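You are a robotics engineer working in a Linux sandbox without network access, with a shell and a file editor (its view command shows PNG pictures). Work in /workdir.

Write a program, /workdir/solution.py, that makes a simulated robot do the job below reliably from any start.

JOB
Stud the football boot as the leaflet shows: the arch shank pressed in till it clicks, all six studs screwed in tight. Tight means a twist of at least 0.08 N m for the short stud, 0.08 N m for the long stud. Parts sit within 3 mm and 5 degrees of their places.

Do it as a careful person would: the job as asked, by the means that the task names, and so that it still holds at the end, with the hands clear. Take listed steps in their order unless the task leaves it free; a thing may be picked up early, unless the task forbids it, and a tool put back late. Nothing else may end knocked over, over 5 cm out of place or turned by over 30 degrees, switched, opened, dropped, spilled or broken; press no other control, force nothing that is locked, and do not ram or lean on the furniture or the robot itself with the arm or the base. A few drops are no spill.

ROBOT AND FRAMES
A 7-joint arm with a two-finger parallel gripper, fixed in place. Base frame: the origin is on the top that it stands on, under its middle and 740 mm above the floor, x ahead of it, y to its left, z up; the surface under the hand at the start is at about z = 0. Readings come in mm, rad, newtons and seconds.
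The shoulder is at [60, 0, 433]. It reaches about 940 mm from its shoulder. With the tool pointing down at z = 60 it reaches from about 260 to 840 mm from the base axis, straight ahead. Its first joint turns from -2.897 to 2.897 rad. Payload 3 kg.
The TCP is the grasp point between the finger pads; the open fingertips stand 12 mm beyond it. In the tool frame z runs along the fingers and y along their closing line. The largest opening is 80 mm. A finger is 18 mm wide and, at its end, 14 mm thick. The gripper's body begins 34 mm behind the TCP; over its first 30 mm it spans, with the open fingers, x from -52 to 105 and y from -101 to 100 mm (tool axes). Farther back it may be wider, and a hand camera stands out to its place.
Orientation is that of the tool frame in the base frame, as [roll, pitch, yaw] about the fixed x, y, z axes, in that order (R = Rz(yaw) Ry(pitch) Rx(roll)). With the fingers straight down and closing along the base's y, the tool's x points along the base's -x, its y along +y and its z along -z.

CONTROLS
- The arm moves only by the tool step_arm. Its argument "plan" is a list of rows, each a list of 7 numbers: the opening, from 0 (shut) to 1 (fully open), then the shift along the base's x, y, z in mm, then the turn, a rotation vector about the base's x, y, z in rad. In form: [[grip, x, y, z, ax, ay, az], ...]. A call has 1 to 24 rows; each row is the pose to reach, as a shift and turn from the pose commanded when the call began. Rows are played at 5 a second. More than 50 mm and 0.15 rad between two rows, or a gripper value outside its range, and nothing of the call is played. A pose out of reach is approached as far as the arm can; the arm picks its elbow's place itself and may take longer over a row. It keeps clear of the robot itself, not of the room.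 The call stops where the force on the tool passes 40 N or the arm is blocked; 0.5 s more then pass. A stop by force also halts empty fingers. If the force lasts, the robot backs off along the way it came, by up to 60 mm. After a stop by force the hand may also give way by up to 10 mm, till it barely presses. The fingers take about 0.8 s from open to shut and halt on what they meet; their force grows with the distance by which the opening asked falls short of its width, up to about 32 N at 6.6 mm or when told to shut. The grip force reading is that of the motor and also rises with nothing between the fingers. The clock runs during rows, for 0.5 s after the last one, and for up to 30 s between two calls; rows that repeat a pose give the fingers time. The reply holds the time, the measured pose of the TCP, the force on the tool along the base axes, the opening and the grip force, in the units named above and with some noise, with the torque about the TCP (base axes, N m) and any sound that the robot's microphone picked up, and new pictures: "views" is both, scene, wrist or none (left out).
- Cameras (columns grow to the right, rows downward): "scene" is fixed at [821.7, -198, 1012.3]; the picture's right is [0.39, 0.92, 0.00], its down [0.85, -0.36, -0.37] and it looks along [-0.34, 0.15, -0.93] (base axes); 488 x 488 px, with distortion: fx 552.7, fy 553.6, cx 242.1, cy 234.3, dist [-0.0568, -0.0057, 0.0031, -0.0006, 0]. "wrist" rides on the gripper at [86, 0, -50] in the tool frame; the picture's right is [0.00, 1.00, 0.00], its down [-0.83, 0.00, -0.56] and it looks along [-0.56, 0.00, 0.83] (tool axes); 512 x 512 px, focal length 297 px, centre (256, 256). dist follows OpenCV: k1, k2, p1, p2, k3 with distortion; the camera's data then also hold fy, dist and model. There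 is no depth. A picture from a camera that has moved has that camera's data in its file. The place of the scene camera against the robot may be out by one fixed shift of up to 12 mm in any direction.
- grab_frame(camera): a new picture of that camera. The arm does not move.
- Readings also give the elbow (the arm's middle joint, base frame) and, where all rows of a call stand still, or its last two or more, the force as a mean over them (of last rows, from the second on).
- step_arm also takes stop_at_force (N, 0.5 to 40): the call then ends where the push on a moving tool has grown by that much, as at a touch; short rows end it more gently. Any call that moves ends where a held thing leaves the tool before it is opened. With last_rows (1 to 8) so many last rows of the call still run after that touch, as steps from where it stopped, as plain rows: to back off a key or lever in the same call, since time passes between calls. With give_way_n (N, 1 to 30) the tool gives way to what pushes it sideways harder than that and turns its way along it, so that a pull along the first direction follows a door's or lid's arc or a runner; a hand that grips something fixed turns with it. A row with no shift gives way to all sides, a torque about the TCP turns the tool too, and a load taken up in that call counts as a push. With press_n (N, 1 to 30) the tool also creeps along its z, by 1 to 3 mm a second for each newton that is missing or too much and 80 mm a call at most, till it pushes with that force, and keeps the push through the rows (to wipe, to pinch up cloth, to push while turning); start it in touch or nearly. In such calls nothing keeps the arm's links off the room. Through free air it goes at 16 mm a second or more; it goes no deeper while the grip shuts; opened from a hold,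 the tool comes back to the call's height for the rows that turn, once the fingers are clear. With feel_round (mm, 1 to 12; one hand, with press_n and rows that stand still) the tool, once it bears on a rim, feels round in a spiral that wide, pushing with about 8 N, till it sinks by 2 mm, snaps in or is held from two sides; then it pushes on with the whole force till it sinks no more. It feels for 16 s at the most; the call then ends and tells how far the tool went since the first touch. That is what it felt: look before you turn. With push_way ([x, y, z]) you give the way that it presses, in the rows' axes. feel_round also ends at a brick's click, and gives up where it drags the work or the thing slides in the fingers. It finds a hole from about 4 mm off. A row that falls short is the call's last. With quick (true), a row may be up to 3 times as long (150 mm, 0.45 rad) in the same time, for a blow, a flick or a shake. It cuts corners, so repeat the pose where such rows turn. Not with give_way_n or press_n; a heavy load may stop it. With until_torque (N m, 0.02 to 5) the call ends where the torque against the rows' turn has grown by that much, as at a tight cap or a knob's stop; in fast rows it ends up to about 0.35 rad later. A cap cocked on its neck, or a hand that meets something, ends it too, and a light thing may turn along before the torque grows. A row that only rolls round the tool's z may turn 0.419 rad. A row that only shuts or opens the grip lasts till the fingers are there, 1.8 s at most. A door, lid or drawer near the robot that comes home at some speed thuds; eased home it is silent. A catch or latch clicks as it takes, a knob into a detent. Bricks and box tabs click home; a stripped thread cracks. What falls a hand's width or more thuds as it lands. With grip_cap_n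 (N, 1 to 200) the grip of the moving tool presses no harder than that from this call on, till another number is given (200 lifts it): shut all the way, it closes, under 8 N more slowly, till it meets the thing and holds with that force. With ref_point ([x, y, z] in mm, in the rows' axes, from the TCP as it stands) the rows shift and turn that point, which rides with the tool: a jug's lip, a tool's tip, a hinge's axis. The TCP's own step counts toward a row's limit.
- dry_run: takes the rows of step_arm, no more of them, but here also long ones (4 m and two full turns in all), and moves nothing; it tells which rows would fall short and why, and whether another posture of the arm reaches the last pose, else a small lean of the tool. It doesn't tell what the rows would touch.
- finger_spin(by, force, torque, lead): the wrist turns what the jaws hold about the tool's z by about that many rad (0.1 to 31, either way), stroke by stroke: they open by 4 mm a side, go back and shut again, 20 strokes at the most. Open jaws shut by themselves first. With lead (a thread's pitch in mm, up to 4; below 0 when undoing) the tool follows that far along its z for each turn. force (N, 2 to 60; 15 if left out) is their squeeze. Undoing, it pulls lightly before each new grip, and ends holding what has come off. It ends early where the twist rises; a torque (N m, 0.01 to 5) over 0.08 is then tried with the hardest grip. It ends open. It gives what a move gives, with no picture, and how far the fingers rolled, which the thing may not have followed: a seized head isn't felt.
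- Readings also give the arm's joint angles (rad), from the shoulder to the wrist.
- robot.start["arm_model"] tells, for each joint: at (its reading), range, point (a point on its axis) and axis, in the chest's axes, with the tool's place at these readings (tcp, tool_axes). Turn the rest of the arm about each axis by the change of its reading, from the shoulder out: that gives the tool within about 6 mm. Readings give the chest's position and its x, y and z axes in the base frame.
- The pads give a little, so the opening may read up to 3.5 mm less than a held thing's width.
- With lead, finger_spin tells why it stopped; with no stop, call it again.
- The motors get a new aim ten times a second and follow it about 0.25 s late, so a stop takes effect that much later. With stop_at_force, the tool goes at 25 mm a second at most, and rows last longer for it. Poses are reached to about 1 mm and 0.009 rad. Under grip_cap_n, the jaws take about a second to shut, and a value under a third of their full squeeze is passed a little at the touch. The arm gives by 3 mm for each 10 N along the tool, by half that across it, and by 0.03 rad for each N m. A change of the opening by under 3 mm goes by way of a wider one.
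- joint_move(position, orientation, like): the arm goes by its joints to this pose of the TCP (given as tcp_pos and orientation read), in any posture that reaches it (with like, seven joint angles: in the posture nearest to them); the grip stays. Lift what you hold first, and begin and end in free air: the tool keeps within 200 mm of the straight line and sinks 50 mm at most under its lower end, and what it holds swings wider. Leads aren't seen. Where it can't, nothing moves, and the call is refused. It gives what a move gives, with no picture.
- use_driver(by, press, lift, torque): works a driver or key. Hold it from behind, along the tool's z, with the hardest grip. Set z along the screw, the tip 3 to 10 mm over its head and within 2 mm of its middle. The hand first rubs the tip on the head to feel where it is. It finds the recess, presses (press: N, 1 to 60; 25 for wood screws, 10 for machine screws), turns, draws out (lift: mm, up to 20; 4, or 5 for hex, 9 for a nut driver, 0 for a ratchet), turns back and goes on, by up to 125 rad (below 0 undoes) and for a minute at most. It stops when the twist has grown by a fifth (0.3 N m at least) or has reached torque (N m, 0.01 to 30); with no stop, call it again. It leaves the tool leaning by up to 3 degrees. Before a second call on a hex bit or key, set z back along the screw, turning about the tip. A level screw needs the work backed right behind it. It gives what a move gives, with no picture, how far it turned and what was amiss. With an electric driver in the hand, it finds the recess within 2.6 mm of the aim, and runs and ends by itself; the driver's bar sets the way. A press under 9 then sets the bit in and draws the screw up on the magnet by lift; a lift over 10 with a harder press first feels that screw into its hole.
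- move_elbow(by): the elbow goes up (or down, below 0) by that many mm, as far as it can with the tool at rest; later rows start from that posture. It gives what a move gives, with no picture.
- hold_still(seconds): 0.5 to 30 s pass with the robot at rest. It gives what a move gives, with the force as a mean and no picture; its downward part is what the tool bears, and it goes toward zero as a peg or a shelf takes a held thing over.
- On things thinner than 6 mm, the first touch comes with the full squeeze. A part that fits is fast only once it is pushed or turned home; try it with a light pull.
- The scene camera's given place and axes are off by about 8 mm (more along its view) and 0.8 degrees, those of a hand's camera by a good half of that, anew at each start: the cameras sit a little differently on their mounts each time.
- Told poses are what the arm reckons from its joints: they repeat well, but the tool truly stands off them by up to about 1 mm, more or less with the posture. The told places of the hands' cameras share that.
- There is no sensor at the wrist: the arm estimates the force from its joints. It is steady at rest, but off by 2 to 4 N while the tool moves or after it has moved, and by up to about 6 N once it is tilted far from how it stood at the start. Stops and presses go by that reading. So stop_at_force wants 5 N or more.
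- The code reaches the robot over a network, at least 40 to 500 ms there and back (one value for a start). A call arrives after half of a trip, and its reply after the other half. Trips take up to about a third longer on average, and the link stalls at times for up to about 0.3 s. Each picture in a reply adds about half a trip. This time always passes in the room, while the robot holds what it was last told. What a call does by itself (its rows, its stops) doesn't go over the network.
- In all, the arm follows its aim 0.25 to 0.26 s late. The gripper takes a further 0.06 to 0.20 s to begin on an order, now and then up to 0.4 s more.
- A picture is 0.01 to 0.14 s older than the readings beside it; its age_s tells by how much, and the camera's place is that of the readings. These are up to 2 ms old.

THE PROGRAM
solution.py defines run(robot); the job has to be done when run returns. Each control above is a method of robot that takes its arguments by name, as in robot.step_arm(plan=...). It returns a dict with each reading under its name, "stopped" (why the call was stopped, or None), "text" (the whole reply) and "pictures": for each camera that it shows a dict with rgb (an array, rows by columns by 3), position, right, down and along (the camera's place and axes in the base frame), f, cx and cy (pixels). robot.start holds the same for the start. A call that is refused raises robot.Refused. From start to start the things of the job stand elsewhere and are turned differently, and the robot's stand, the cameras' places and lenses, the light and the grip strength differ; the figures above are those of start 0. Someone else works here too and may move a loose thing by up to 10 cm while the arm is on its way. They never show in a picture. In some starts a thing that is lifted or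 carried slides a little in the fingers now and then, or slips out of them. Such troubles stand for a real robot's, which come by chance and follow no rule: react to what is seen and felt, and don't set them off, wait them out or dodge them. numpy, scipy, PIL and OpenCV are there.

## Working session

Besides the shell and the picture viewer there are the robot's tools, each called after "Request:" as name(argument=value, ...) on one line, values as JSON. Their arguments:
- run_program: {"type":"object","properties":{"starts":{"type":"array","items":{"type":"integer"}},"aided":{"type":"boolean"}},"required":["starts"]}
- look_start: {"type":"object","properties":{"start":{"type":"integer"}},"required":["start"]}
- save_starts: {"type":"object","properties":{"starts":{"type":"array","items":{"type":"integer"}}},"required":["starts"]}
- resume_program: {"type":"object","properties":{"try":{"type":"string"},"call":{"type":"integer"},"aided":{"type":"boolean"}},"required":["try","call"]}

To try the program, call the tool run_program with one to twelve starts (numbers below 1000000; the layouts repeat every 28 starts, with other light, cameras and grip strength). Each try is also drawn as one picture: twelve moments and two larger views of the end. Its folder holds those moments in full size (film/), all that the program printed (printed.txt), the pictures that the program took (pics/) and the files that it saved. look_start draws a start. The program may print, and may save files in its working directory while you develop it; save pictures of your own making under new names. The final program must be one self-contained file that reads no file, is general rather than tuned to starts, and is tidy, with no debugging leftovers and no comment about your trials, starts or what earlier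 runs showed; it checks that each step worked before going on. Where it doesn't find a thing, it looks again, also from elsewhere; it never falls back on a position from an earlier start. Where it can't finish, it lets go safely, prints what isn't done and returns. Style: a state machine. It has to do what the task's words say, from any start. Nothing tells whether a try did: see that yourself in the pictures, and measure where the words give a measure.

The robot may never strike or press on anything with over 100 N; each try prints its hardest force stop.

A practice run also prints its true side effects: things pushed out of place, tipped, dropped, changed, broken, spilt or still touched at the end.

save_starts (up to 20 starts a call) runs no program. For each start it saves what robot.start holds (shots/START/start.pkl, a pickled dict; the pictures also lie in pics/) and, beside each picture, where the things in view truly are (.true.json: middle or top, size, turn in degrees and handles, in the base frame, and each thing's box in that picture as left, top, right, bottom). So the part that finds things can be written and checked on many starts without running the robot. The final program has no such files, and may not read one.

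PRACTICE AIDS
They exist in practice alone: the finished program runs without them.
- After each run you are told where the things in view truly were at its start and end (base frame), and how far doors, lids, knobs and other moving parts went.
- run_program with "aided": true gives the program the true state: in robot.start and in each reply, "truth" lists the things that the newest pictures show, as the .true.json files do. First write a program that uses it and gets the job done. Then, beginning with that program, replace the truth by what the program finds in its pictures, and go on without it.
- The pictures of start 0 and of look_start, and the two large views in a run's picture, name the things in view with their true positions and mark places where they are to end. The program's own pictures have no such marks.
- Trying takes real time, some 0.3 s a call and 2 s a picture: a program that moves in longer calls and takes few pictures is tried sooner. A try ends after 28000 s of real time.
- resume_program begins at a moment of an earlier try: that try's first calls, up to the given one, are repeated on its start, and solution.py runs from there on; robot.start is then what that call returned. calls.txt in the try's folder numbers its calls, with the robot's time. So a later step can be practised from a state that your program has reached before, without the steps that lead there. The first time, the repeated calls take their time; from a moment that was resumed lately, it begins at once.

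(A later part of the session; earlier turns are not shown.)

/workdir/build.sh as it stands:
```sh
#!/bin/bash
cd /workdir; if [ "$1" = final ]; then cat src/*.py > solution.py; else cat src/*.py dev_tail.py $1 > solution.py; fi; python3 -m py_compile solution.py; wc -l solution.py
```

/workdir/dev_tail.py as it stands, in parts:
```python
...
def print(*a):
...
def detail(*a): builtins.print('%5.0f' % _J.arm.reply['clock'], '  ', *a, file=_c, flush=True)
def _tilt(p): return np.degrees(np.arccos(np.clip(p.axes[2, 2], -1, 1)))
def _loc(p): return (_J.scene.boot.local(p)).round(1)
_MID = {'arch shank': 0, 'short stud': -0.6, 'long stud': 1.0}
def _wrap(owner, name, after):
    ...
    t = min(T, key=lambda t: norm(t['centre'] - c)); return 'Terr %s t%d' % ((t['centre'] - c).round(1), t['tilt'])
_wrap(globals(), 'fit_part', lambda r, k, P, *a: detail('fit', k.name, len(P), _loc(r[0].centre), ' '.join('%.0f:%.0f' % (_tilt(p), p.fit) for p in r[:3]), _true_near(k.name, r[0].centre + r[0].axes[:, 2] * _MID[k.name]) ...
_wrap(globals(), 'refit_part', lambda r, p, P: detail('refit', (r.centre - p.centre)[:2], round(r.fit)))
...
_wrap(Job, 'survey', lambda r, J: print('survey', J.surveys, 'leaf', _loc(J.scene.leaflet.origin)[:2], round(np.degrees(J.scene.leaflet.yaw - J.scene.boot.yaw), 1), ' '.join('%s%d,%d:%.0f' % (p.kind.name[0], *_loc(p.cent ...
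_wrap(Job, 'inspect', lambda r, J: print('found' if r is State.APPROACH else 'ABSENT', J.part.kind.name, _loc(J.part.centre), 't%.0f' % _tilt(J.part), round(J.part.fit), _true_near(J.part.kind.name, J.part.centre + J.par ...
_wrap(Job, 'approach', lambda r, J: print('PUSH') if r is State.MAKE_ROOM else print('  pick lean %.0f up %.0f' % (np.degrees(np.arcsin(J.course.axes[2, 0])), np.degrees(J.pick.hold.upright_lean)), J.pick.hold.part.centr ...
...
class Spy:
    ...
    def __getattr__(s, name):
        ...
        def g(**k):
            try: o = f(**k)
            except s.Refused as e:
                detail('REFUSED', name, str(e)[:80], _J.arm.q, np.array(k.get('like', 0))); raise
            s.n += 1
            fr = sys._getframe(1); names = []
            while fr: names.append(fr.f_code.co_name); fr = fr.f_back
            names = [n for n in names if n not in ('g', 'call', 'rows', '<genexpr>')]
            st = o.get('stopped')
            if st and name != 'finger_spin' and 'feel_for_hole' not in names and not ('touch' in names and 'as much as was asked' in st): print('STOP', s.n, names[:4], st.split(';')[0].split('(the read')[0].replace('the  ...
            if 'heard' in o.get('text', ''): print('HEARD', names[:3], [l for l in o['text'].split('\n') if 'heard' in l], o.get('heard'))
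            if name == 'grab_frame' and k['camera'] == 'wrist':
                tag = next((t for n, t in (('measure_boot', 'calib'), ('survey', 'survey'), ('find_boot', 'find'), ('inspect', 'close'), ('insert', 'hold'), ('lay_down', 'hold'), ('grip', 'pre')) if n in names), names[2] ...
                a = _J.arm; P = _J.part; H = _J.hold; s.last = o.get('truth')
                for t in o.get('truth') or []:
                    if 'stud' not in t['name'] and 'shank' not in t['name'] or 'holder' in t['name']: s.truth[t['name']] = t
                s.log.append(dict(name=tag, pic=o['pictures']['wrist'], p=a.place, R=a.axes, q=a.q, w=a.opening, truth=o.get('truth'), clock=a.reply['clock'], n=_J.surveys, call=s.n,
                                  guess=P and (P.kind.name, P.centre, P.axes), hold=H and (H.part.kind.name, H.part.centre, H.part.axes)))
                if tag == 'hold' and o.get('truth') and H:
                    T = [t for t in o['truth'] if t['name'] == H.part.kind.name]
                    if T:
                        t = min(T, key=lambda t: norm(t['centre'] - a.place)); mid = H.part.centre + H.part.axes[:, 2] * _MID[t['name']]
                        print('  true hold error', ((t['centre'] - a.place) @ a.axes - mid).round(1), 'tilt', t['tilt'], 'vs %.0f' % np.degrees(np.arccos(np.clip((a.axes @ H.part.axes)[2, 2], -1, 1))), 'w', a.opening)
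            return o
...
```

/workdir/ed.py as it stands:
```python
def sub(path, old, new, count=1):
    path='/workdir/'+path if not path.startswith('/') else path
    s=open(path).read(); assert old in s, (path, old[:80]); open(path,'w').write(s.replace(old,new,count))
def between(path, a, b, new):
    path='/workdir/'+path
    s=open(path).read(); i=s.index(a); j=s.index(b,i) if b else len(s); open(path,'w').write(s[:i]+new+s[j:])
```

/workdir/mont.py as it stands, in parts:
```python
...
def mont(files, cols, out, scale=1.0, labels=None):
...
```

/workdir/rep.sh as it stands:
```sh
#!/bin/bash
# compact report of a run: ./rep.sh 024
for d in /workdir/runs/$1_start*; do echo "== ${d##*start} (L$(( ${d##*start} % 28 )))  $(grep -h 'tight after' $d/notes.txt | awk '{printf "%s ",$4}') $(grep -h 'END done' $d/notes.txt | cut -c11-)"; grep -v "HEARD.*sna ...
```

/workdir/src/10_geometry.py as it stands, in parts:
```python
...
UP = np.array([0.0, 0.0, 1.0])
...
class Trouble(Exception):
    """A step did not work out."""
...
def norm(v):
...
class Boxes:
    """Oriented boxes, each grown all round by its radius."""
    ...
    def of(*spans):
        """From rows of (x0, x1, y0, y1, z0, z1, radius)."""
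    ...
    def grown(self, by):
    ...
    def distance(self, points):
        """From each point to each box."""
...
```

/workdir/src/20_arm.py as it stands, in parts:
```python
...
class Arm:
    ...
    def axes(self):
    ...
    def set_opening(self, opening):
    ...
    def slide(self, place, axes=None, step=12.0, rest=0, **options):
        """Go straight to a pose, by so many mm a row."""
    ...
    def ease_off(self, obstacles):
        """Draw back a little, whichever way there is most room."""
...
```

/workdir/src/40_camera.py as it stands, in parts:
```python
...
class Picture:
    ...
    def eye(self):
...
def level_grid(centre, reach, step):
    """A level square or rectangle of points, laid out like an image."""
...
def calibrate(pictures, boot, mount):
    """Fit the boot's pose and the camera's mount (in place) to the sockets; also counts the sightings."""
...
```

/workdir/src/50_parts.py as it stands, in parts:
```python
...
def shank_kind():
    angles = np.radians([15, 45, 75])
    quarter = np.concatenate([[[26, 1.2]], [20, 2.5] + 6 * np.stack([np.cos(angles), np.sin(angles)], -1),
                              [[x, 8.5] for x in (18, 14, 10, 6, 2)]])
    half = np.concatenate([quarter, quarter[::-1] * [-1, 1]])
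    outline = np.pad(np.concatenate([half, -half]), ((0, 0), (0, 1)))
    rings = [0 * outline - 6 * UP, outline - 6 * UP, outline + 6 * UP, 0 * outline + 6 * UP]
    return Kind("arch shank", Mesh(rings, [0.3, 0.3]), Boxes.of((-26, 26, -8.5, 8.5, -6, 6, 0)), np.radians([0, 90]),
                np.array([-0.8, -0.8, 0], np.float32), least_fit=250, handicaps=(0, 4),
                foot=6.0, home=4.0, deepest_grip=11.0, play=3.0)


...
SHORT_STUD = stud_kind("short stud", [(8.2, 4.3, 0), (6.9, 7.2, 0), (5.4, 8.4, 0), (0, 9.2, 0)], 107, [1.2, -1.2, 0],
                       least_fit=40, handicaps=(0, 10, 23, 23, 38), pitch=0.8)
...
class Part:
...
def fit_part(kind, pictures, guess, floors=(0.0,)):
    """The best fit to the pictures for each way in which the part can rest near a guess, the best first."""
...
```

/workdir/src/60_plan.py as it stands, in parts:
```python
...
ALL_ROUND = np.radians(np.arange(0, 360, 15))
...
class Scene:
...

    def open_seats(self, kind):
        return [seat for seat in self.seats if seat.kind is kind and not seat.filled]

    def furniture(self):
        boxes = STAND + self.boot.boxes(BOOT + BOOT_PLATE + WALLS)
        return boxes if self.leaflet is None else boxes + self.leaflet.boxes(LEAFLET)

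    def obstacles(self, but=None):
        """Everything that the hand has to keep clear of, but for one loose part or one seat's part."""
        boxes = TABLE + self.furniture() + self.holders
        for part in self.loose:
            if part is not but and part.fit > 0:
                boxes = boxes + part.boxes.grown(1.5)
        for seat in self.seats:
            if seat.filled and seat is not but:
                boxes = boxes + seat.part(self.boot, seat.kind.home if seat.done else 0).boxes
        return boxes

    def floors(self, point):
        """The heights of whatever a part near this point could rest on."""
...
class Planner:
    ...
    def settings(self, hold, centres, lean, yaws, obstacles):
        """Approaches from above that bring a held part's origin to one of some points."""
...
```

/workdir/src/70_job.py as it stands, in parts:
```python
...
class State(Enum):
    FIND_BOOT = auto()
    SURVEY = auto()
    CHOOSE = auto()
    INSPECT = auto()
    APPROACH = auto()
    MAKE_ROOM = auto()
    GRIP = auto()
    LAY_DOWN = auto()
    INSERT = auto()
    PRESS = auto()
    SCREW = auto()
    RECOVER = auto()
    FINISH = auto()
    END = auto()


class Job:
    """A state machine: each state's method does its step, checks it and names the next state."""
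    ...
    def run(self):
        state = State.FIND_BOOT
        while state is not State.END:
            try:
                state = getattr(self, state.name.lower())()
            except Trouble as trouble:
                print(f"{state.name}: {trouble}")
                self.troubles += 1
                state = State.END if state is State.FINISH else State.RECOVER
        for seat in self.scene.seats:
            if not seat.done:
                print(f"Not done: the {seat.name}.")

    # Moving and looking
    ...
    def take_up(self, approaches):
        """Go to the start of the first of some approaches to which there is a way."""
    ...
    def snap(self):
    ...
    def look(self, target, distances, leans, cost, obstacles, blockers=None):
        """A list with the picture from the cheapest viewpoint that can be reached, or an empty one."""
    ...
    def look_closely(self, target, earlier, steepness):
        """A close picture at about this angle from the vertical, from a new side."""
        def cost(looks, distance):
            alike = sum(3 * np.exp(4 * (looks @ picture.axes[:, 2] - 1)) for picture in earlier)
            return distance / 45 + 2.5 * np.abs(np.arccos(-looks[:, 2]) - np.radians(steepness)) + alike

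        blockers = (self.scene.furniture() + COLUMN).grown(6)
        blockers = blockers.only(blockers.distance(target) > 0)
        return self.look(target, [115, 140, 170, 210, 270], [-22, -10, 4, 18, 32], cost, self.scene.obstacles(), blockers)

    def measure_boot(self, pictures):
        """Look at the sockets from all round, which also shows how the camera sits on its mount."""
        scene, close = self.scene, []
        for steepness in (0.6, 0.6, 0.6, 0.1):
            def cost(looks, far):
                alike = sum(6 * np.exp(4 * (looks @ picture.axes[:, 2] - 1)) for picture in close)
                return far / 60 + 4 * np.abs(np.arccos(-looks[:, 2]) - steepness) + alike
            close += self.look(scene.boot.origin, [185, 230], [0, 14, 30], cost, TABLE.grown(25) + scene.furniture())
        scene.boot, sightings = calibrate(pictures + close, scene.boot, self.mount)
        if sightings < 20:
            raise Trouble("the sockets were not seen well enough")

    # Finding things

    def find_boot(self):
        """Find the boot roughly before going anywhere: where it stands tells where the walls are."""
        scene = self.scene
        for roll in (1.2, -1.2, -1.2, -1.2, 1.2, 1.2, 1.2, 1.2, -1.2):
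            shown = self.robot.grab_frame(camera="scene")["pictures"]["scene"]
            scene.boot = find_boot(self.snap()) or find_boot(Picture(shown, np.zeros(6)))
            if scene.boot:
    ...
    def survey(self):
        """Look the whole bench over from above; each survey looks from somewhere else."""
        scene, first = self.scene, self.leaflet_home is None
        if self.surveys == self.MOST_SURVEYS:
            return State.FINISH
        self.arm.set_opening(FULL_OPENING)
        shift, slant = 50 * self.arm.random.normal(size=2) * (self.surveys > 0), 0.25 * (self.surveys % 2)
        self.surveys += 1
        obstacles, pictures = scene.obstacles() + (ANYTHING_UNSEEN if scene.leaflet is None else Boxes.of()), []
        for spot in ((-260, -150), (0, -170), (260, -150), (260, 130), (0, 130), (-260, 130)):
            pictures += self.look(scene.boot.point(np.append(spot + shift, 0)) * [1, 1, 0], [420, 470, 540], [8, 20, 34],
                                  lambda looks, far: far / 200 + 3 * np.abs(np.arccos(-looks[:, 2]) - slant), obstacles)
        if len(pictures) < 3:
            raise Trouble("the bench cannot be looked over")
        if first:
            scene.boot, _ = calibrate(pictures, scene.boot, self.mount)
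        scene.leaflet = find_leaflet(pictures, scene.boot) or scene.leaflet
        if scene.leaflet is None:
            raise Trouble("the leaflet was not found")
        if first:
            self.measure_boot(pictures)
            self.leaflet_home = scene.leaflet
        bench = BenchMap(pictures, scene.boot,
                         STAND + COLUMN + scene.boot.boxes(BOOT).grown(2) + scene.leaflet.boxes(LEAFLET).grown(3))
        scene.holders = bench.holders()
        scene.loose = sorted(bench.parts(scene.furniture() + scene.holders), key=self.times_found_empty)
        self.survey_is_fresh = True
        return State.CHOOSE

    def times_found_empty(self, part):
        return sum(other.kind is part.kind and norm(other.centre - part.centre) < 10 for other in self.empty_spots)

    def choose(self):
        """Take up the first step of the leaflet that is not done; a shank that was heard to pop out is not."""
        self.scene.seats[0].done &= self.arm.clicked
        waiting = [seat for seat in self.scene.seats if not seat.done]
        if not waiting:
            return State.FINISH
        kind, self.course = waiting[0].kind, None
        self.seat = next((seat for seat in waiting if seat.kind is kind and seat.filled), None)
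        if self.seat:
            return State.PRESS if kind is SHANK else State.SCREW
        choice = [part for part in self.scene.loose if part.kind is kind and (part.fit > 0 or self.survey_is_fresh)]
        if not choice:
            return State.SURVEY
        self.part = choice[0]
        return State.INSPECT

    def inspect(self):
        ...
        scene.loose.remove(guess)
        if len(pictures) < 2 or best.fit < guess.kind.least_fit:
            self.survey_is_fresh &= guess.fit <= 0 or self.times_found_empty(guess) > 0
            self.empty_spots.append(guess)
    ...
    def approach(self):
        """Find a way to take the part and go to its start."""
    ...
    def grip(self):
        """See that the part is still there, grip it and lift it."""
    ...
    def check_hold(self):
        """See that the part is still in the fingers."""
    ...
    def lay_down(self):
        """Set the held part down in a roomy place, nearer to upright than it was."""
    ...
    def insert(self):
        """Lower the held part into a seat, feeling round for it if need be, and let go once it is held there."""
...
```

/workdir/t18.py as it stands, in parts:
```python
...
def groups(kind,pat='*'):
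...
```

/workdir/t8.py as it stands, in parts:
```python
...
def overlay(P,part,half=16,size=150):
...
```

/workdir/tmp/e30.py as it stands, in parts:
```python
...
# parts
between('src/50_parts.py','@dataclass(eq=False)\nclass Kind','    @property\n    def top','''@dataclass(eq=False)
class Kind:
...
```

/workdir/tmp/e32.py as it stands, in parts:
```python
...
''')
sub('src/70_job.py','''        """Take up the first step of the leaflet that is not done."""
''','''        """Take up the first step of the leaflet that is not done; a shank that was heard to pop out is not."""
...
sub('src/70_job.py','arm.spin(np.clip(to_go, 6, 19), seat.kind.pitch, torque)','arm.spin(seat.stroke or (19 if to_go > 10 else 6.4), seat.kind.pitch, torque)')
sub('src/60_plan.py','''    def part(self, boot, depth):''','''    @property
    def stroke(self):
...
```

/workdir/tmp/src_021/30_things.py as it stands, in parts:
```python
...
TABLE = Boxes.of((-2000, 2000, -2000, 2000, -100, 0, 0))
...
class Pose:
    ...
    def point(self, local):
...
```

```bash
cd /workdir && export OMP_NUM_THREADS=1 && python3 - <<'E'
from ed import *
f='src/70_job.py'
between(f,'    def measure_boot(','    # Finding things','''    def look_at_sole(self):
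        """Pictures of the whole sole from all round."""
        scene, pictures = self.scene, []
        for steepness in (0.6, 0.6, 0.6, 0.1):
            def cost(looks, far):
                alike = sum(6 * np.exp(4 * (looks @ picture.axes[:, 2] - 1)) for picture in pictures)
                return far / 60 + 4 * np.abs(np.arccos(-looks[:, 2]) - steepness) + alike
            pictures += self.look(scene.boot.origin, [185, 230], [0, 14, 30], cost, TABLE.grown(25) + scene.obstacles())
        return pictures

''')
sub(f,'''            self.measure_boot(pictures)
''','''            scene.boot, sightings = calibrate(pictures + self.look_at_sole(), scene.boot, self.mount)
            if sightings < 20:
                raise Trouble("the sockets were not seen well enough")
''')
sub(f,'''        self.survey_is_fresh = True
        return State.CHOOSE
''','''        self.survey_is_fresh = True
        kind = scene.waiting()[0].kind
        found = sum(part.kind is kind and part.fit > 0 and not self.times_found_empty(part) for part in scene.loose)
        return State.CHOOSE if first or found >= len(scene.open_seats(kind)) else State.SEARCH_SOLE

    def search_sole(self):
        """A part that is missing from the bench may have dropped on the sole, between those that are fitted."""
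        scene, pictures = self.scene, self.look_at_sole()
        if len(pictures) > 1:
            kind, spots = scene.waiting()[0].kind, scene.boot.point(level_grid(10 * UP, (84, 24), 24).reshape(-1, 3))
            fits = [part for spot in spots for part in fit_part(kind, pictures, spot, scene.floors(spot))
                    if part.fit > kind.least_fit and not scene.is_fitted(part) and not self.times_found_empty(part)]
            scene.loose[:0] = sorted(fits, key=lambda part: -part.fit)[:1]
        return State.CHOOSE
''')
sub(f,'''        waiting = [seat for seat in self.scene.seats if not seat.done]
''','''        waiting = self.scene.waiting()
''')
sub(f,'''        for seat in self.scene.seats:
            if not seat.done:
                print(f"Not done: the {seat.name}.")
''','''        for seat in self.scene.waiting():
            print(f"Not done: the {seat.name}.")
''')
sub(f,'''    SURVEY = auto()
''','''    SURVEY = auto()
    SEARCH_SOLE = auto()
''')
sub(f,'''        if len(pictures) < 2 or best.fit < guess.kind.least_fit:
''','''        if len(pictures) < 2 or best.fit < guess.kind.least_fit or scene.is_fitted(best):
''')
f='src/60_plan.py'
sub(f,'''    def open_seats(self, kind):''','''    def waiting(self):
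        return [seat for seat in self.seats if not seat.done]

    def open_seats(self, kind):''')
sub(f,'''    def furniture(self):''','''    def fitted(self, but=None):
        return sum((seat.part(self.boot, seat.kind.home if seat.done else 0).boxes
                    for seat in self.seats if seat.filled and seat is not but), Boxes.of())

    def is_fitted(self, part):
        """Whether what looks like a loose part is one that is in its seat."""
        return bool(np.any(self.fitted().distance(part.centre - 6 * UP) < 3))

    def furniture(self):''')
sub(f,'''        boxes = TABLE + self.furniture() + self.holders
        for part in self.loose:
            if part is not but and part.fit > 0:
                boxes = boxes + part.boxes.grown(1.5)
        for seat in self.seats:
            if seat.filled and seat is not but:
                boxes = boxes + seat.part(self.boot, seat.kind.home if seat.done else 0).boxes
        return boxes
''','''        return sum((part.boxes.grown(1.5) for part in self.loose if part is not but and part.fit > 0),
                   TABLE + self.furniture() + self.holders + self.fitted(but))
''')
sub('dev_tail.py',"(('measure_boot', 'calib'),","(('search_sole', 'sole'), ('look_at_sole', 'calib'),")
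sub('dev_tail.py',"_wrap(Job, 'inspect',","_wrap(Job, 'search_sole', lambda r, J: print('SOLE', [(p.kind.name, _loc(p.centre), round(_tilt(p)), round(p.fit)) for p in J.scene.loose if p.centre[2] > 100], [(t['name'], _loc(np.array(t['centre'])), t['tilt']) for t in J.robot.last or [] if t['centre'][2] > 134 and ('stud' in t['name'] or 'shank' in t['name'])]))\n_wrap(Job, 'inspect',")
sub('dev_tail.py',"lambda r, k, P, *a: detail('fit'","lambda r, k, P, *a: sys._getframe(2).f_code.co_name == 'inspect' and detail('fit'")
E
cat > x_drop.py <<'E'


# dev only: let go of one part over the sole
_insert = Job.insert; _dropped = []
def _drop_insert(J):
    rng = np.random.default_rng(int(abs(J.robot.start['tcp_pos'][1] * 10) + J.robot.start['pictures']['wrist']['rgb'].sum() % 1000))
    n = sum(s.filled for s in J.scene.seats); plan = [0, int(rng.integers(1, 5)), int(rng.integers(5, 7))]
    if n in plan and n not in _dropped:
        _dropped.append(n); h = J.hold
        spot = [rng.uniform(-10, 30) if n == 0 else rng.uniform(5, 85), rng.uniform(-12, 12), 0]
        c = J.take_up(J.planner.settings(h, J.scene.boot.point(np.array([spot]) + (h.part.kind.foot + 14) * UP), h.upright_lean, ALL_ROUND, J.scene.obstacles()))
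        J.arm.slide(c.place - rng.uniform(0, 8) * UP, c.axes, rest=1); print('TESTDROP', h.part.kind.name, np.round(spot))
        J.arm.set_opening(45); J.arm.slide(J.arm.place + 30 * UP); J.arm.set_opening(0); J.check_hold()
    return _insert(J)
Job.insert = _drop_insert
E
./build.sh x_drop.py; sed -n '/def recover/,/def finish/p' src/70_job.py
```

```text
1767 solution.py
    def recover(self):
        """Get clear, and go on from what is in the hand."""
        if self.scene.boot is None or self.leaflet_home is None:
            return State.FIND_BOOT if self.troubles < self.MOST_TROUBLES else State.END
        if self.troubles >= self.MOST_TROUBLES + (5 if self.hold else 0):
            return State.FINISH
        self.arm.ease_off(self.scene.obstacles())
        if self.hold and self.arm.opening < 4:
            self.hold = None
            return State.SURVEY
        if self.course:
            self.planner.failed.append(self.course)
        if self.hold:
            self.pick.lay_lean = np.clip(self.hold.upright_lean, *LAY_LEANS)
            return State.LAY_DOWN
        return State.CHOOSE

    def finish(self):
```

Request:
run_program(starts=[1011,1016,1033,1012,1013,1014,1017,1020], aided=true)

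```text
start 1011: the program ran to its end; ended at 2604 s after 973 calls; force stops 0; side effects: none; picture: runs/026_start1011/film.png
truly, at the start (base frame, mm): arch shank middle [410.0, 123.0, 6.0], turned 63.0 degrees; short stud middle [241.0, 70.0, 10.0], turned 86.0 degrees; short stud middle [317.0, -151.0, 10.0], turned -50.0 degrees; short stud middle [168.0, -36.0, 10.0], turned -116.0 degrees; short stud middle [272.0, -226.0, 10.0], turned 64.0 degrees; long stud middle [223.0, 25.0, 11.0], turned 33.0 degrees; long stud middle [450.0, -130.0, 11.0], turned -55.0 degrees; short oak holder middle [590.0, 131.0, 7.0], turned -135.0 degrees; leaflet middle [616.0, -166.0, 133.0], turned -137.0 degrees
truly, at the end (base frame, mm): arch shank middle [405.0, 1.0, 130.0], turned 45.0 degrees; short stud middle [349.0, -18.0, 131.0], turned -168.0 degrees; short stud middle [386.0, -55.0, 131.0], turned 19.0 degrees; short stud middle [349.0, -84.0, 131.0], turned 45.0 degrees; short stud middle [317.0, -52.0, 131.0], turned 161.0 degrees; long stud middle [455.0, 23.0, 133.0], turned -10.0 degrees; long stud middle [426.0, 52.0, 133.0], turned -140.0 degrees; short oak holder middle [590.0, 131.0, 7.0], turned -135.0 degrees; leaflet middle [616.0, -166.0, 133.0], turned -137.0 degrees

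start 1016: the program ran to its end; ended at 2450 s after 831 calls; force stops 0; side effects: none; picture: runs/026_start1016/film.png
truly, at the start (base frame, mm): arch shank middle [303.0, -289.0, 6.0], turned 21.0 degrees; short stud middle [480.0, -21.0, 10.0], turned 69.0 degrees; short stud middle [526.0, -245.0, 10.0], turned 138.0 degrees; short stud middle [885.0, -83.0, 10.0], turned -173.0 degrees; long stud middle [309.0, -57.0, 11.0], turned 61.0 degrees; long stud middle [408.0, -261.0, 11.0], turned 79.0 degrees
truly, at the end (base frame, mm): arch shank middle [413.0, -114.0, 130.0], turned 0.0 degrees; short stud middle [513.0, -139.0, 131.0], turned 122.0 degrees; short stud middle [466.0, -88.0, 131.0], turned 36.0 degrees; short stud middle [466.0, -141.0, 131.0], turned 143.0 degrees; short stud middle [513.0, -94.0, 131.0], turned 58.0 degrees; long stud middle [362.0, -94.0, 133.0], turned -32.0 degrees; long stud middle [362.0, -136.0, 133.0], turned 36.0 degrees

start 1033: the program ran to its end; ended at 2510 s after 911 calls; force stops 0; side effects: none; picture: runs/026_start1033/film.png
truly, at the start (base frame, mm): arch shank middle [262.0, 224.0, 6.0], turned -36.0 degrees; short stud middle [517.0, 479.0, 10.0], turned -57.0 degrees; short stud middle [441.0, 717.0, 10.0], turned 18.0 degrees; short stud middle [272.0, 378.0, 10.0], turned -7.0 degrees; short stud middle [298.0, 621.0, 10.0], turned 148.0 degrees; long stud middle [173.0, 259.0, 11.0], turned -109.0 degrees; long stud middle [154.0, 305.0, 11.0], turned 147.0 degrees; leaflet middle [-1.0, 462.0, 133.0], turned 47.0 degrees; long oak holder middle [407.0, 597.0, 7.0], turned 45.0 degrees
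truly, at the end (base frame, mm): arch shank middle [196.0, 388.0, 130.0], turned 45.0 degrees; short stud middle [284.0, 441.0, 131.0], turned -40.0 degrees; short stud middle [215.0, 444.0, 131.0], turned 31.0 degrees; short stud middle [253.0, 407.0, 131.0], turned 42.0 degrees; short stud middle [253.0, 473.0, 131.0], turned 142.0 degrees; long stud middle [146.0, 366.0, 133.0], turned -132.0 degrees; long stud middle [175.0, 337.0, 133.0], turned -59.0 degrees; leaflet middle [-1.0, 462.0, 133.0], turned 47.0 degrees; long oak holder middle [407.0, 597.0, 7.0], turned 45.0 degrees

start 1012: the program ran to its end; ended at 2109 s after 779 calls; force stops 1, the hardest at 40 N; side effects: none; picture: runs/026_start1012/film.png
truly, at the start (base frame, mm): arch shank middle [285.0, -117.0, 6.0], turned -119.0 degrees; short stud middle [386.0, -211.0, 10.0], turned -123.0 degrees; short stud middle [458.0, -274.0, 10.0], turned -169.0 degrees; short stud middle [739.0, -459.0, 10.0], turned -55.0 degrees; short stud middle [638.0, -392.0, 10.0], turned 84.0 degrees; long stud middle [419.0, 25.0, 11.0], turned -169.0 degrees
truly, at the end (base frame, mm): arch shank middle [459.0, -125.0, 130.0], turned -45.0 degrees; short stud middle [512.0, -213.0, 131.0], turned -131.0 degrees; short stud middle [544.0, -182.0, 131.0], turned -169.0 degrees; short stud middle [515.0, -144.0, 131.0], turned -35.0 degrees; short stud middle [477.0, -182.0, 131.0], turned 91.0 degrees; long stud middle [437.0, -75.0, 133.0], turned 146.0 degrees; long stud middle [407.0, -104.0, 133.0], turned 122.0 degrees

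start 1013: the program ran to its end; ended at 2075 s after 731 calls; force stops 0; side effects: none; picture: runs/026_start1013/film.png
truly, at the start (base frame, mm): arch shank middle [321.0, 371.0, 6.0], turned 158.0 degrees; short stud middle [749.0, 70.0, 10.0], turned -92.0 degrees; short stud middle [679.0, 131.0, 10.0], turned 143.0 degrees; short stud middle [511.0, 143.0, 10.0], turned -78.0 degrees; short stud middle [493.0, 91.0, 10.0], turned -115.0 degrees; long stud middle [248.0, 114.0, 11.0], turned 3.0 degrees; long stud middle [203.0, 346.0, 11.0], turned 145.0 degrees; short oak holder middle [240.0, 275.0, 7.0], turned 0.0 degrees; leaflet middle [597.0, 448.0, 133.0], turned 7.0 degrees
truly, at the end (base frame, mm): arch shank middle [463.0, 236.0, 130.0], turned -180.0 degrees; short stud middle [516.0, 209.0, 131.0], turned -76.0 degrees; short stud middle [563.0, 256.0, 131.0], turned 165.0 degrees; short stud middle [516.0, 262.0, 131.0], turned -77.0 degrees; short stud middle [563.0, 211.0, 131.0], turned -117.0 degrees; long stud middle [412.0, 214.0, 133.0], turned 127.0 degrees; long stud middle [412.0, 256.0, 133.0], turned 122.0 degrees; short oak holder middle [240.0, 275.0, 7.0], turned 0.0 degrees; leaflet middle [597.0, 448.0, 133.0], turned 7.0 degrees

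start 1014: the program ran to its end; ended at 2348 s after 841 calls; force stops 0; side effects: none; picture: runs/026_start1014/film.png
truly, at the start (base frame, mm): arch shank middle [239.0, 260.0, 6.0], turned 2.0 degrees; short stud middle [226.0, 424.0, 10.0], turned -58.0 degrees; short stud middle [341.0, 505.0, 10.0], turned -60.0 degrees; short stud middle [266.0, 510.0, 10.0], turned 168.0 degrees; long stud middle [60.0, 534.0, 11.0], turned -65.0 degrees; long stud middle [197.0, 372.0, 11.0], turned -31.0 degrees; long oak holder middle [371.0, 703.0, 7.0], turned 45.0 degrees
truly, at the end (base frame, mm): arch shank middle [161.0, 494.0, 130.0], turned 45.0 degrees; short stud middle [249.0, 547.0, 131.0], turned -29.0 degrees; short stud middle [217.0, 513.0, 131.0], turned -45.0 degrees; short stud middle [217.0, 579.0, 131.0], turned 159.0 degrees; short stud middle [180.0, 550.0, 131.0], turned 118.0 degrees; long stud middle [110.0, 472.0, 133.0], turned 171.0 degrees; long stud middle [140.0, 443.0, 133.0], turned -15.0 degrees; long oak holder middle [372.0, 705.0, 7.0], turned 45.0 degrees

start 1017: the program ran to its end; ended at 1735 s after 575 calls; force stops 0; side effects: none; picture: runs/026_start1017/film.png
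truly, at the start (base frame, mm): arch shank middle [286.0, 2.0, 6.0], turned 10.0 degrees; short stud middle [553.0, -71.0, 10.0], turned 42.0 degrees; short stud middle [733.0, -304.0, 10.0], turned -65.0 degrees; short stud middle [636.0, -144.0, 10.0], turned -146.0 degrees; short stud middle [565.0, -328.0, 10.0], turned -163.0 degrees; long stud middle [363.0, -164.0, 11.0], turned 94.0 degrees; long stud middle [458.0, 147.0, 11.0], turned -178.0 degrees
truly, at the end (base frame, mm): arch shank middle [459.0, -125.0, 130.0], turned -45.0 degrees; short stud middle [544.0, -182.0, 131.0], turned 57.0 degrees; short stud middle [515.0, -144.0, 131.0], turned -49.0 degrees; short stud middle [528.0, -213.0, 22.0], turned 152.0 degrees; short stud middle [477.0, -182.0, 131.0], turned -88.0 degrees; long stud middle [363.0, -164.0, 11.0], turned 94.0 degrees; long stud middle [458.0, 147.0, 11.0], turned -178.0 degrees

start 1020: the program ran to its end; ended at 2444 s after 976 calls; force stops 0; side effects: none; picture: runs/026_start1020/film.png
truly, at the start (base frame, mm): arch shank middle [269.0, 309.0, 6.0], turned 107.0 degrees; short stud middle [516.0, 46.0, 10.0], turned 179.0 degrees; short stud middle [577.0, 358.0, 10.0], turned -81.0 degrees; short stud middle [535.0, 194.0, 10.0], turned -80.0 degrees; short stud middle [811.0, 221.0, 10.0], turned -88.0 degrees; long stud middle [321.0, 130.0, 11.0], turned 133.0 degrees; long stud middle [384.0, 347.0, 11.0], turned -146.0 degrees; short oak holder middle [140.0, 275.0, 7.0], turned 0.0 degrees; leaflet middle [383.0, 518.0, 133.0], turned 3.0 degrees
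truly, at the end (base frame, mm): arch shank middle [363.0, 236.0, 130.0], turned 0.0 degrees; short stud middle [463.0, 211.0, 131.0], turned -152.0 degrees; short stud middle [463.0, 256.0, 131.0], turned -85.0 degrees; short stud middle [416.0, 209.0, 131.0], turned -71.0 degrees; short stud middle [416.0, 262.0, 131.0], turned -47.0 degrees; long stud middle [312.0, 214.0, 133.0], turned -44.0 degrees; long stud middle [312.0, 256.0, 133.0], turned -136.0 degrees; short oak holder middle [140.0, 275.0, 7.0], turned 0.0 degrees; leaflet middle [383.0, 518.0, 133.0], turned 3.0 degrees
```

```bash
cd /workdir && sed -i 's/grep -v "HEARD.\*snap/grep -v "HEARD.*thud\\|HEARD.*snap/' rep.sh && ./rep.sh 026 22 | grep -v "slipped out\|TESTDROP" | cut -c1-200 | sed "s/'short stud'/s/g; s/'long stud'/l/g; s/'arch shank'/a/g; s/array//g"
```

```text
== 1011 (L3)  37.4 37.4 37.4 37.6 37.7 37.4  done 7 troubles 4 surveys 5 calls 968 real 1600 cpu 279 mem 386
  170 SOLE [(a, ([-9.9, -0.5,  6. ]), 0, 517)] []
  238   laid [-240.  -180.  -119.2] t0
  289   FELT [-29.4  -0.2  14.7]  it sank and bears again, or is held from t
  609 STOP 262 ['travel', 'reach', 'take_up', 'insert'] the held thing left the tool [ 14.6 -66.9  16. ] [ 1.2  0.2 -1.   2.9  0.8  0.4  1.6]
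  611 INSERT: the arm was stopped: the held thing left the tool
  818   laid [-240.  -180.  -114.8] t0
 1387   laid [-240.  -180.  -116.4] t90
 1505 SOLE [(s, ([ 8.6, -2. , 10.4]), 0, 175)] [(s, ([ 7.8, -1.9, 11.3]), 0)]
 2244 SOLE [(l, ([ 8.9, -2.3, 10.4]), 0, 82)] [(l, ([ 8.5, -2.6, 12.3]), 0)]
== 1012 (L4)  37.4 37.2 37.3 37.3 37.7 37.1  done 7 troubles 4 surveys 5 calls 779 real 1283 cpu 207 mem 386
   83 APPROACH: the arch shank cannot be reached
  192 SOLE [(a, ([12.6, -6.4,  6. ]), 0, 507)] []
  250   FELT [-27.5   1.7  13.3]  it sank and bears again, or is held from t
  318 STOP 186 ['slide', 'touch', 'insert', '_drop_insert']  row 11: F passed its limit at 40 N  [24.1 26.3 17.1] [-0.4  0.4  0.   2.6 -0.2 -0.2 -3.1]
  812 SOLE [(s, ([45.6, -5.4, 10.4]), 0, 172)] [(s, ([45.4, -4.7,  9.3]), 0)]
 1721 ABSENT long stud [-112.5  173.  -116.7] t0 0 Terr [ -82.5 -132.3  120. ] t0
 1769 SOLE [(l, ([45.7, -5. , 10.4]), 0, 76)] [(l, ([45.4, -4.7, 10.3]), 0)]
== 1013 (L5)  37.3 37.4 37.3 37.7 37.8 39.8  done 7 troubles 3 surveys 4 calls 731 real 1227 cpu 178 mem 370
  152 SOLE [(a, ([14.4,  7.9,  6. ]), 0, 523)] []
  560 SOLE [(s, ([56. ,  5.9, 10.4]), 0, 167)] [(s, ([55.4,  5.9,  9.8]), 0)]
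 1382 SOLE [(l, ([57. ,  7.3, 10.4]), 0, 67)] [(l, ([56.4,  6.9, 10.8]), 0)]
== 1014 (L6)  38.9 37.4 39.4 42.6 37.7 37.5  done 7 troubles 3 surveys 5 calls 841 real 1442 cpu 178 mem 385
  142 SOLE [(a, ([26.9,  4.5,  6. ]), 0, 537)] []
  834 SOLE [(s, ([ 85.6, -15.7,   9.6]), 107, 114)] [(s, ([ 84.8, -13.9,  10.5]), 128)]
  930   laid [  40.  -220.  -116.5] t42
  946 ABSENT short stud [  40.  -220.  -116.5] t42 1 Terr [-10.1 -16.8  -0.6] t180
 1284   laid [  40.  -220.  -116.7] t100
== 1016 (L8)  38.0 37.6 37.2 37.4 37.1 37.9  done 7 troubles 3 surveys 6 calls 831 real 1484 cpu 250 mem 404
  161 SOLE [(a, ([26.9, -3.1,  6. ]), 0, 558)] []
  605 SOLE [(s, ([79.2, -4.4, 10.4]), 0, 177)] [(s, ([79.4, -4. ,  9.7]), 0)]
  646 ABSENT short stud [79.2 -4.4 10.4] t0 177 Terr [-23.8  -6.6  -0.1] t180
 1183 SOLE [(s, ([60.5, -5.9,  9.1]), 180, 135)] [(s, ([60.4, -6. ,  9.7]), 180)]
 1274   laid [ -80.  -260.  -117.5] t100
 1997 ABSENT long stud [ -46.5   51.5 -116.3] t0 1 Terr [-31.2 -30.6 120. ] t0
 2059 SOLE [(l, ([79.4, -4.1, 10.4]), 0, 97)] [(l, ([79.4, -4. , 10.7]), 0)]
== 1017 (L9)  37.6 40.2 38.5  done 4 troubles 12 surveys 3 calls 575 real 2753 cpu 1769 mem 348
  156 SOLE [(a, ([30.,  8.,  6.]), 0, 545)] []
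  240 ABSENT short stud [ 192.   -67.8 -116.6] t0 14 Terr [  6.8 -44.8  -1.4] t180
  816 APPROACH: the short stud cannot be reached
  901   laid [  80.  -220.  -117.8] t100
 1188 APPROACH: the short stud cannot be reached
 1252 APPROACH: the short stud cannot be reached
 1313 APPROACH: the short stud cannot be reached
 1374 APPROACH: the short stud cannot be reached
 1439 APPROACH: the short stud cannot be reached
 1502 APPROACH: the short stud cannot be reached
 1567 APPROACH: the short stud cannot be reached
 1633 APPROACH: the short stud cannot be reached
 1700 APPROACH: the short stud cannot be reached
== 1020 (L12)  37.4 37.2 37.2 38.0 37.4 37.1  done 7 troubles 7 surveys 4 calls 976 real 1532 cpu 237 mem 404
  154 SOLE [(a, ([-2.1,  3. ,  6. ]), 0, 478)] []
  217   laid [ 200.  -260.  -120.4] t0
  261   FELT [-28.    1.5  13.5]  it sank and bears again, or is held from t
  369 SOLE [(s, ([ 8.7, -2. , 10.4]), 0, 127)] [(s, ([ 8.9, -1.3,  8.1]), 41)]
  472   FELT [23.  30.8 15. ] 
  478 INSERT: the short stud does not go in
  495   laid [ 200. -260. -116.] t0
  551   FELT [13.5 31.4 16.1] 
  556 INSERT: the short stud does not go in
  569   laid [ 200. -260. -116.] t0
  636   FELT [22.2 23.1 13.9] 
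  642 INSERT: the short stud does not go in
  660   laid [ 200. -260. -116.] t0
  731   FELT [26.7 20.4 14.2] 
  737 INSERT: the short stud does not go in
  754   laid [ 200. -260. -116.] t0
== 1033 (L25)  37.3 37.3 37.4 37.3 37.7 37.1  done 7 troubles 4 surveys 5 calls 910 real 1574 cpu 300 mem 402
  147 SOLE [(a, ([27.8, -8.5,  6. ]), 0, 541)] []
  325 SOLE [(s, ([81.5, -9.5, 10.4]), 0, 196)] [(s, ([ 81.3, -10.4,   8.7]), 0)]
 1687 ABSENT long stud [-286.5   71.  -117.3] t0 4 Terr [191.7  50.4  -2. ] t0
 1782 STOP 586 ['slide', 'grip', 'run', 'run']  row 3: the held thing left the tool [-121.6  -49.4  -94.7] [ 0.5  0.7  0.5  2.6 -2.5  0.5 -0.6]
 1937   laid [  80. -220. -118.] t113
 1991   laid [  80.  -220.  -118.3] t42
 2087 ABSENT long stud [-220.5 -205.  -117.3] t0 2 Terr [107.9 219.   -3. ] t113
 2100 ABSENT long stud [-280.5    0.5 -117.3] t0 1 Terr [129.6 157.  120. ] t0
 2167   laid [  80. -220. -119.] t90
```

```bash
cd /workdir && awk '$1>=369 && $1<=850' runs/026_start1020/detail.txt | grep -v "HEARD\|refit\|gripped" | cut -c1-150; awk '$1<=130' runs/026_start1012/detail.txt | cut -c1-150
```

```text
  369 SOLE [('short stud', array([ 8.7, -2. , 10.4]), 0, 127)] [('short stud', array([ 8.9, -1.3,  8.1]), 41)]
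  403    fit short stud 2 [ 9.4 -1.4  9.5] 42:101 0:93 90:84 Terr [-0.8 -0.1 -1. ] t41
  410    fit short stud 3 [ 9.3 -1.5  9.5] 42:101 0:99 90:74 Terr [-0.8 -0.  -1. ] t41
  418    fit short stud 4 [ 8.6 -1.8 10.4] 0:106 42:104 90:85 Terr [ 0.3  0.5 -1.7] t41
  427    fit short stud 5 [ 8.4 -2.  10.4] 0:106 42:92 90:83 Terr [ 0.6  0.6 -1.7] t41
  427 found short stud [ 8.4 -2.  10.4] t0 106 Terr [ 0.6  0.6 -1.7] t41
  435   pick lean 0 up 0 [ 2. -0.  6.] 34.0 
  444   true hold error [-1.7  0.8  1.2] tilt 40 vs 0 w 17.4
  452    touch [28.54 26.8  16.69] [0.1, 1.9, 1.0] True 17.4
  455    play 4.9 [27.7 27.1 16.3]
  472   FELT [23.  30.8 15. ] 
  475    play 1.4 [22.8 31.8 15.1]
  478 INSERT: the short stud does not go in
  483   true hold error [-1.2 -0.1  0.6] tilt 42 vs 0 w 16.7
  492    touch [ 201.82 -261.53 -112.81] [-1.1, 1.8, 0.6] True 16.7
  495   laid [ 200. -260. -116.] t0
  504    fit short stud 2 [ 200.2 -261.8 -117.5] 0:106 90:87 42:81 Terr [ 0.4  0.9 -1.8] t42
  508    fit short stud 3 [ 200.4 -261.3 -117.5] 0:109 42:90 107:77 Terr [ 0.2  0.5 -1.8] t42
  508 found short stud [ 200.4 -261.3 -117.5] t0 109 Terr [ 0.2  0.5 -1.8] t42
  515   pick lean 0 up 0 [0. 0. 6.] 34.0 
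  530   true hold error [-1.7  0.4  1.4] tilt 42 vs 0 w 18.3
  536    touch [26.44 27.1  16.49] [-1.1, 1.7, 1.4] True 18.3
  539    play 5.0 [26.2 27.3 16.6]
  551   FELT [13.5 31.4 16.1] 
  554    play 2.1 [11.8 33.5 16. ]
  556 INSERT: the short stud does not go in
  561   true hold error [-1.3  0.5  1.5] tilt 42 vs 0 w 18.3
  567    touch [ 200.41 -259.64 -111.71] [-1.1, 2.3, 1.3] True 18.3
  569   laid [ 200. -260. -116.] t0
  576    fit short stud 2 [ 200.4 -260.5 -118.4] 42:100 90:77 0:75 Terr [-1.   1.  -1.1] t42
  581    fit short stud 3 [ 198.6 -259.9 -117.5] 0:93 42:88 107:69 Terr [ 1.   0.1 -1.8] t42
  586    fit short stud 4 [ 198.9 -259.8 -117.5] 0:98 42:83 90:71 Terr [ 0.7 -0.1 -1.8] t42
  586 found short stud [ 198.9 -259.8 -117.5] t0 98 Terr [ 0.7 -0.1 -1.8] t42
  595   pick lean 0 up 0 [ 0. -0.  6.] 34.0 
  608   true hold error [-1.2 -0.   0.4] tilt 42 vs 0 w 18.3
  616    touch [25.84 28.   15.49] [-0.5, 1.0, 0.6] True 18.3
  619    play 4.7 [25.8 27.6 15.7]
  636   FELT [22.2 23.1 13.9] 
  639    play 1.9 [21.3 23.7 13.5]
  642 INSERT: the short stud does not go in
  648   true hold error [ 0.3  0.2 -1.2] tilt 43 vs 0 w 17.4
  658    touch [ 200.21 -260.34 -114.21] [1.9, 1.1, 1.1] False 17.4
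  660   laid [ 200. -260. -116.] t0
  667    fit short stud 2 [ 200.1 -261.9 -118.4] 42:100 0:84 90:72 Terr [-0.6  1.5 -1.1] t42
  674    fit short stud 3 [ 200.  -261.8 -118.4] 42:107 0:104 107:72 Terr [-0.5  1.4 -1.1] t42
  680    fit short stud 4 [ 200.  -260.3 -117.5] 0:104 42:90 90:72 Terr [-0.4 -0.6 -1.8] t42
  680 found short stud [ 200.  -260.3 -117.5] t0 104 Terr [-0.4 -0.6 -1.8] t42
  689   pick lean 0 up 0 [ 0. -0.  6.] 34.0 
  704   true hold error [-1.3 -0.3  1.4] tilt 41 vs 0 w 17.6
  711    touch [25.94 27.1  16.09] [0.2, 2.0, 2.9] True 17.6
  714    play 4.9 [25.8 27.1 16.5]
  731   FELT [26.7 20.4 14.2] 
  734    play 1.6 [26.6 19.7 14.1]
  737 INSERT: the short stud does not go in
  742   true hold error [-1.3 -0.6 -1.5] tilt 46 vs 0 w 17.6
  751    touch [ 200.21 -259.84 -113.51] [-0.5, 1.5, 1.6] True 17.6
  754   laid [ 200. -260. -116.] t0
  761    fit short stud 2 [ 202.2 -261.8 -118.4] 42:123 90:95 107:85 Terr [-0.9  1.3 -1.1] t42
  768    fit short stud 3 [ 201.8 -261.7 -118.4] 42:119 0:113 107:80 Terr [-0.5  1.1 -1.1] t42
  774    fit short stud 4 [ 201.8 -261.8 -118.4] 42:114 0:110 107:79 Terr [-0.5  1.2 -1.1] t42
  786    fit short stud 5 [ 201.8 -261.9 -118.4] 42:113 0:106 107:77 Terr [-0.5  1.3 -1.1] t42
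  786 found short stud [ 201.8 -261.9 -118.4] t42 113 Terr [-0.5  1.3 -1.1] t42
  792   pick lean 0 up -42 [ 4. -0.  6.] 34.0 
  806   true hold error [-1.9 -0.5  0.1] tilt 1 vs 0 w 16.7
  814    touch [27.74 27.2  15.49] [-2.2, 2.0, 1.1] True 16.7
  817    play 0.1 [27.7 27.2 15.5]
  820   in [26. 27.] clicked True
   56 survey 1 leaf [ 24.8 169.6] -2.8 s406,-38:13 s288,-61:13 s-18,-112:12 s76,-106:12 l91,111:12 l-163,78:11 a-463,-42:5 a-154,-114:3
   70    fit arch shank 2 [-461.8  -59.2 -120.2] 90:281 0:281 Terr [ 176.8 -256.3   -2.5] t0
   74    fit arch shank 3 [-466.5  -59.6 -122.7] 0:257 90:247 Terr [ 180.5 -259.3    0. ] t0
   78    fit arch shank 4 [-466.2  -60.3 -122.7] 0:268 90:261 Terr [ 180.7 -258.6    0. ] t0
   83    fit arch shank 5 [-466.2  -60.3 -122.7] 0:256 90:244 Terr [ 180.7 -258.6    0. ] t0
   83 found arch shank [-466.2  -60.3 -122.7] t0 256 Terr [ 180.7 -258.6    0. ] t0
   83 APPROACH: the arch shank cannot be reached
  106    fit arch shank 2 [-156.2 -116.8 -122.7] 0:464 90:333 Terr [1.  0.2 0. ] t0
  120    fit arch shank 3 [-155.8 -116.4 -122.7] 0:460 90:325 Terr [0.4 0.2 0. ] t0
  120 found arch shank [-155.8 -116.4 -122.7] t0 460 Terr [0.4 0.2 0. ] t0
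  127   pick lean 0 up 0 [ 0. -0. 11.] 33.0 
  129    refit [-0.75 -0.75] 408
```

```bash
cd /workdir && export OMP_NUM_THREADS=1 && python3 t17.py 'runs/026_*' && grep -h "found arch" runs/02[2-6]*/notes.txt | sed 's/.*\] t[0-9]* \([0-9]*\) T.*/\1/' | sort -n | head -12 | xargs; cat > t28.py <<'E'
from t18 import *
ims=[];lab=[]
for g in groups('shank','026_start1012'):
    Ps=g['P'][:4]; F=fit_part(g['k'],Ps,g['guess'],g['floors']); p=F[0]; print(p.centre,p.fit)
    for P in Ps: ims.append(overlay(P,p,70,200)); lab.append('%d'%p.fit)
    break
mont(ims,4,'tmp/long.png',1,lab)
E
python3 t28.py
```

```text
256 378 381 390 390 393 403 418 419 434 436 437
[104.26 141.58   6.  ] 268.26272961589956
```

View /workdir/tmp/long.png

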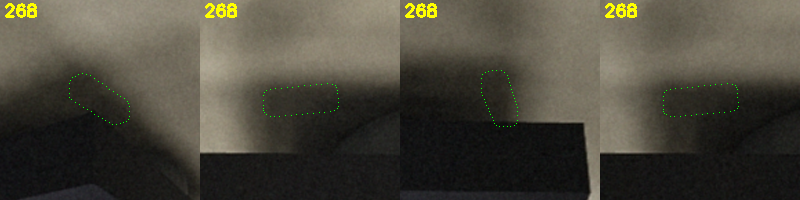

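```bash
cd /workdir && export OMP_NUM_THREADS=1 && python3 - <<'E'
from ed import *
sub('src/50_parts.py','least_fit=250','least_fit=310')
sub('src/70_job.py','[-22, -10, 4, 18, 32]','[-38, -22, -10, 4, 18, 32]')
E
cat > x_tilt.py <<'E'


# dev only: pictures of upright and tipped short studs
def _many(J, centre):
    J.part = Part(SHORT_STUD, centre, np.eye(3)); P = []; J.arm.set_opening(80)
    def inspect():
        for s in (72, 72, 72, 55, 50, 10): P.extend(J.look_closely(centre, P[:3] if s > 70 else P[3:], s))
    inspect(); J.snap(); return P
def _run(J):
    J.find_boot(); J.survey()
    for p in sorted([p for p in J.scene.loose if p.kind is SHORT_STUD and p.fit > 0], key=lambda p: abs(norm(p.centre) - 520))[:3]:
        try:
            P = _many(J, p.centre); J.scene.loose.remove(p)
            J.part = fit_part(SHORT_STUD, P, p.centre)[0]; J.scene.loose.insert(0, J.part)
            if J.part.fit < 40 or J.approach() is not State.GRIP: continue
            J.grip(); u = J.hold.upright_lean
            J.pick.lay_lean = u + (0.72 if u < 0.15 else -0.72); J.lay_down(); _many(J, J.scene.loose[0].centre)
        except Trouble as t:
            print('T', t); J.arm.ease_off(J.scene.obstacles())
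            if J.hold: break
Job.run = _run
E
./build.sh x_tilt.py
```

```text
1773 solution.py
```

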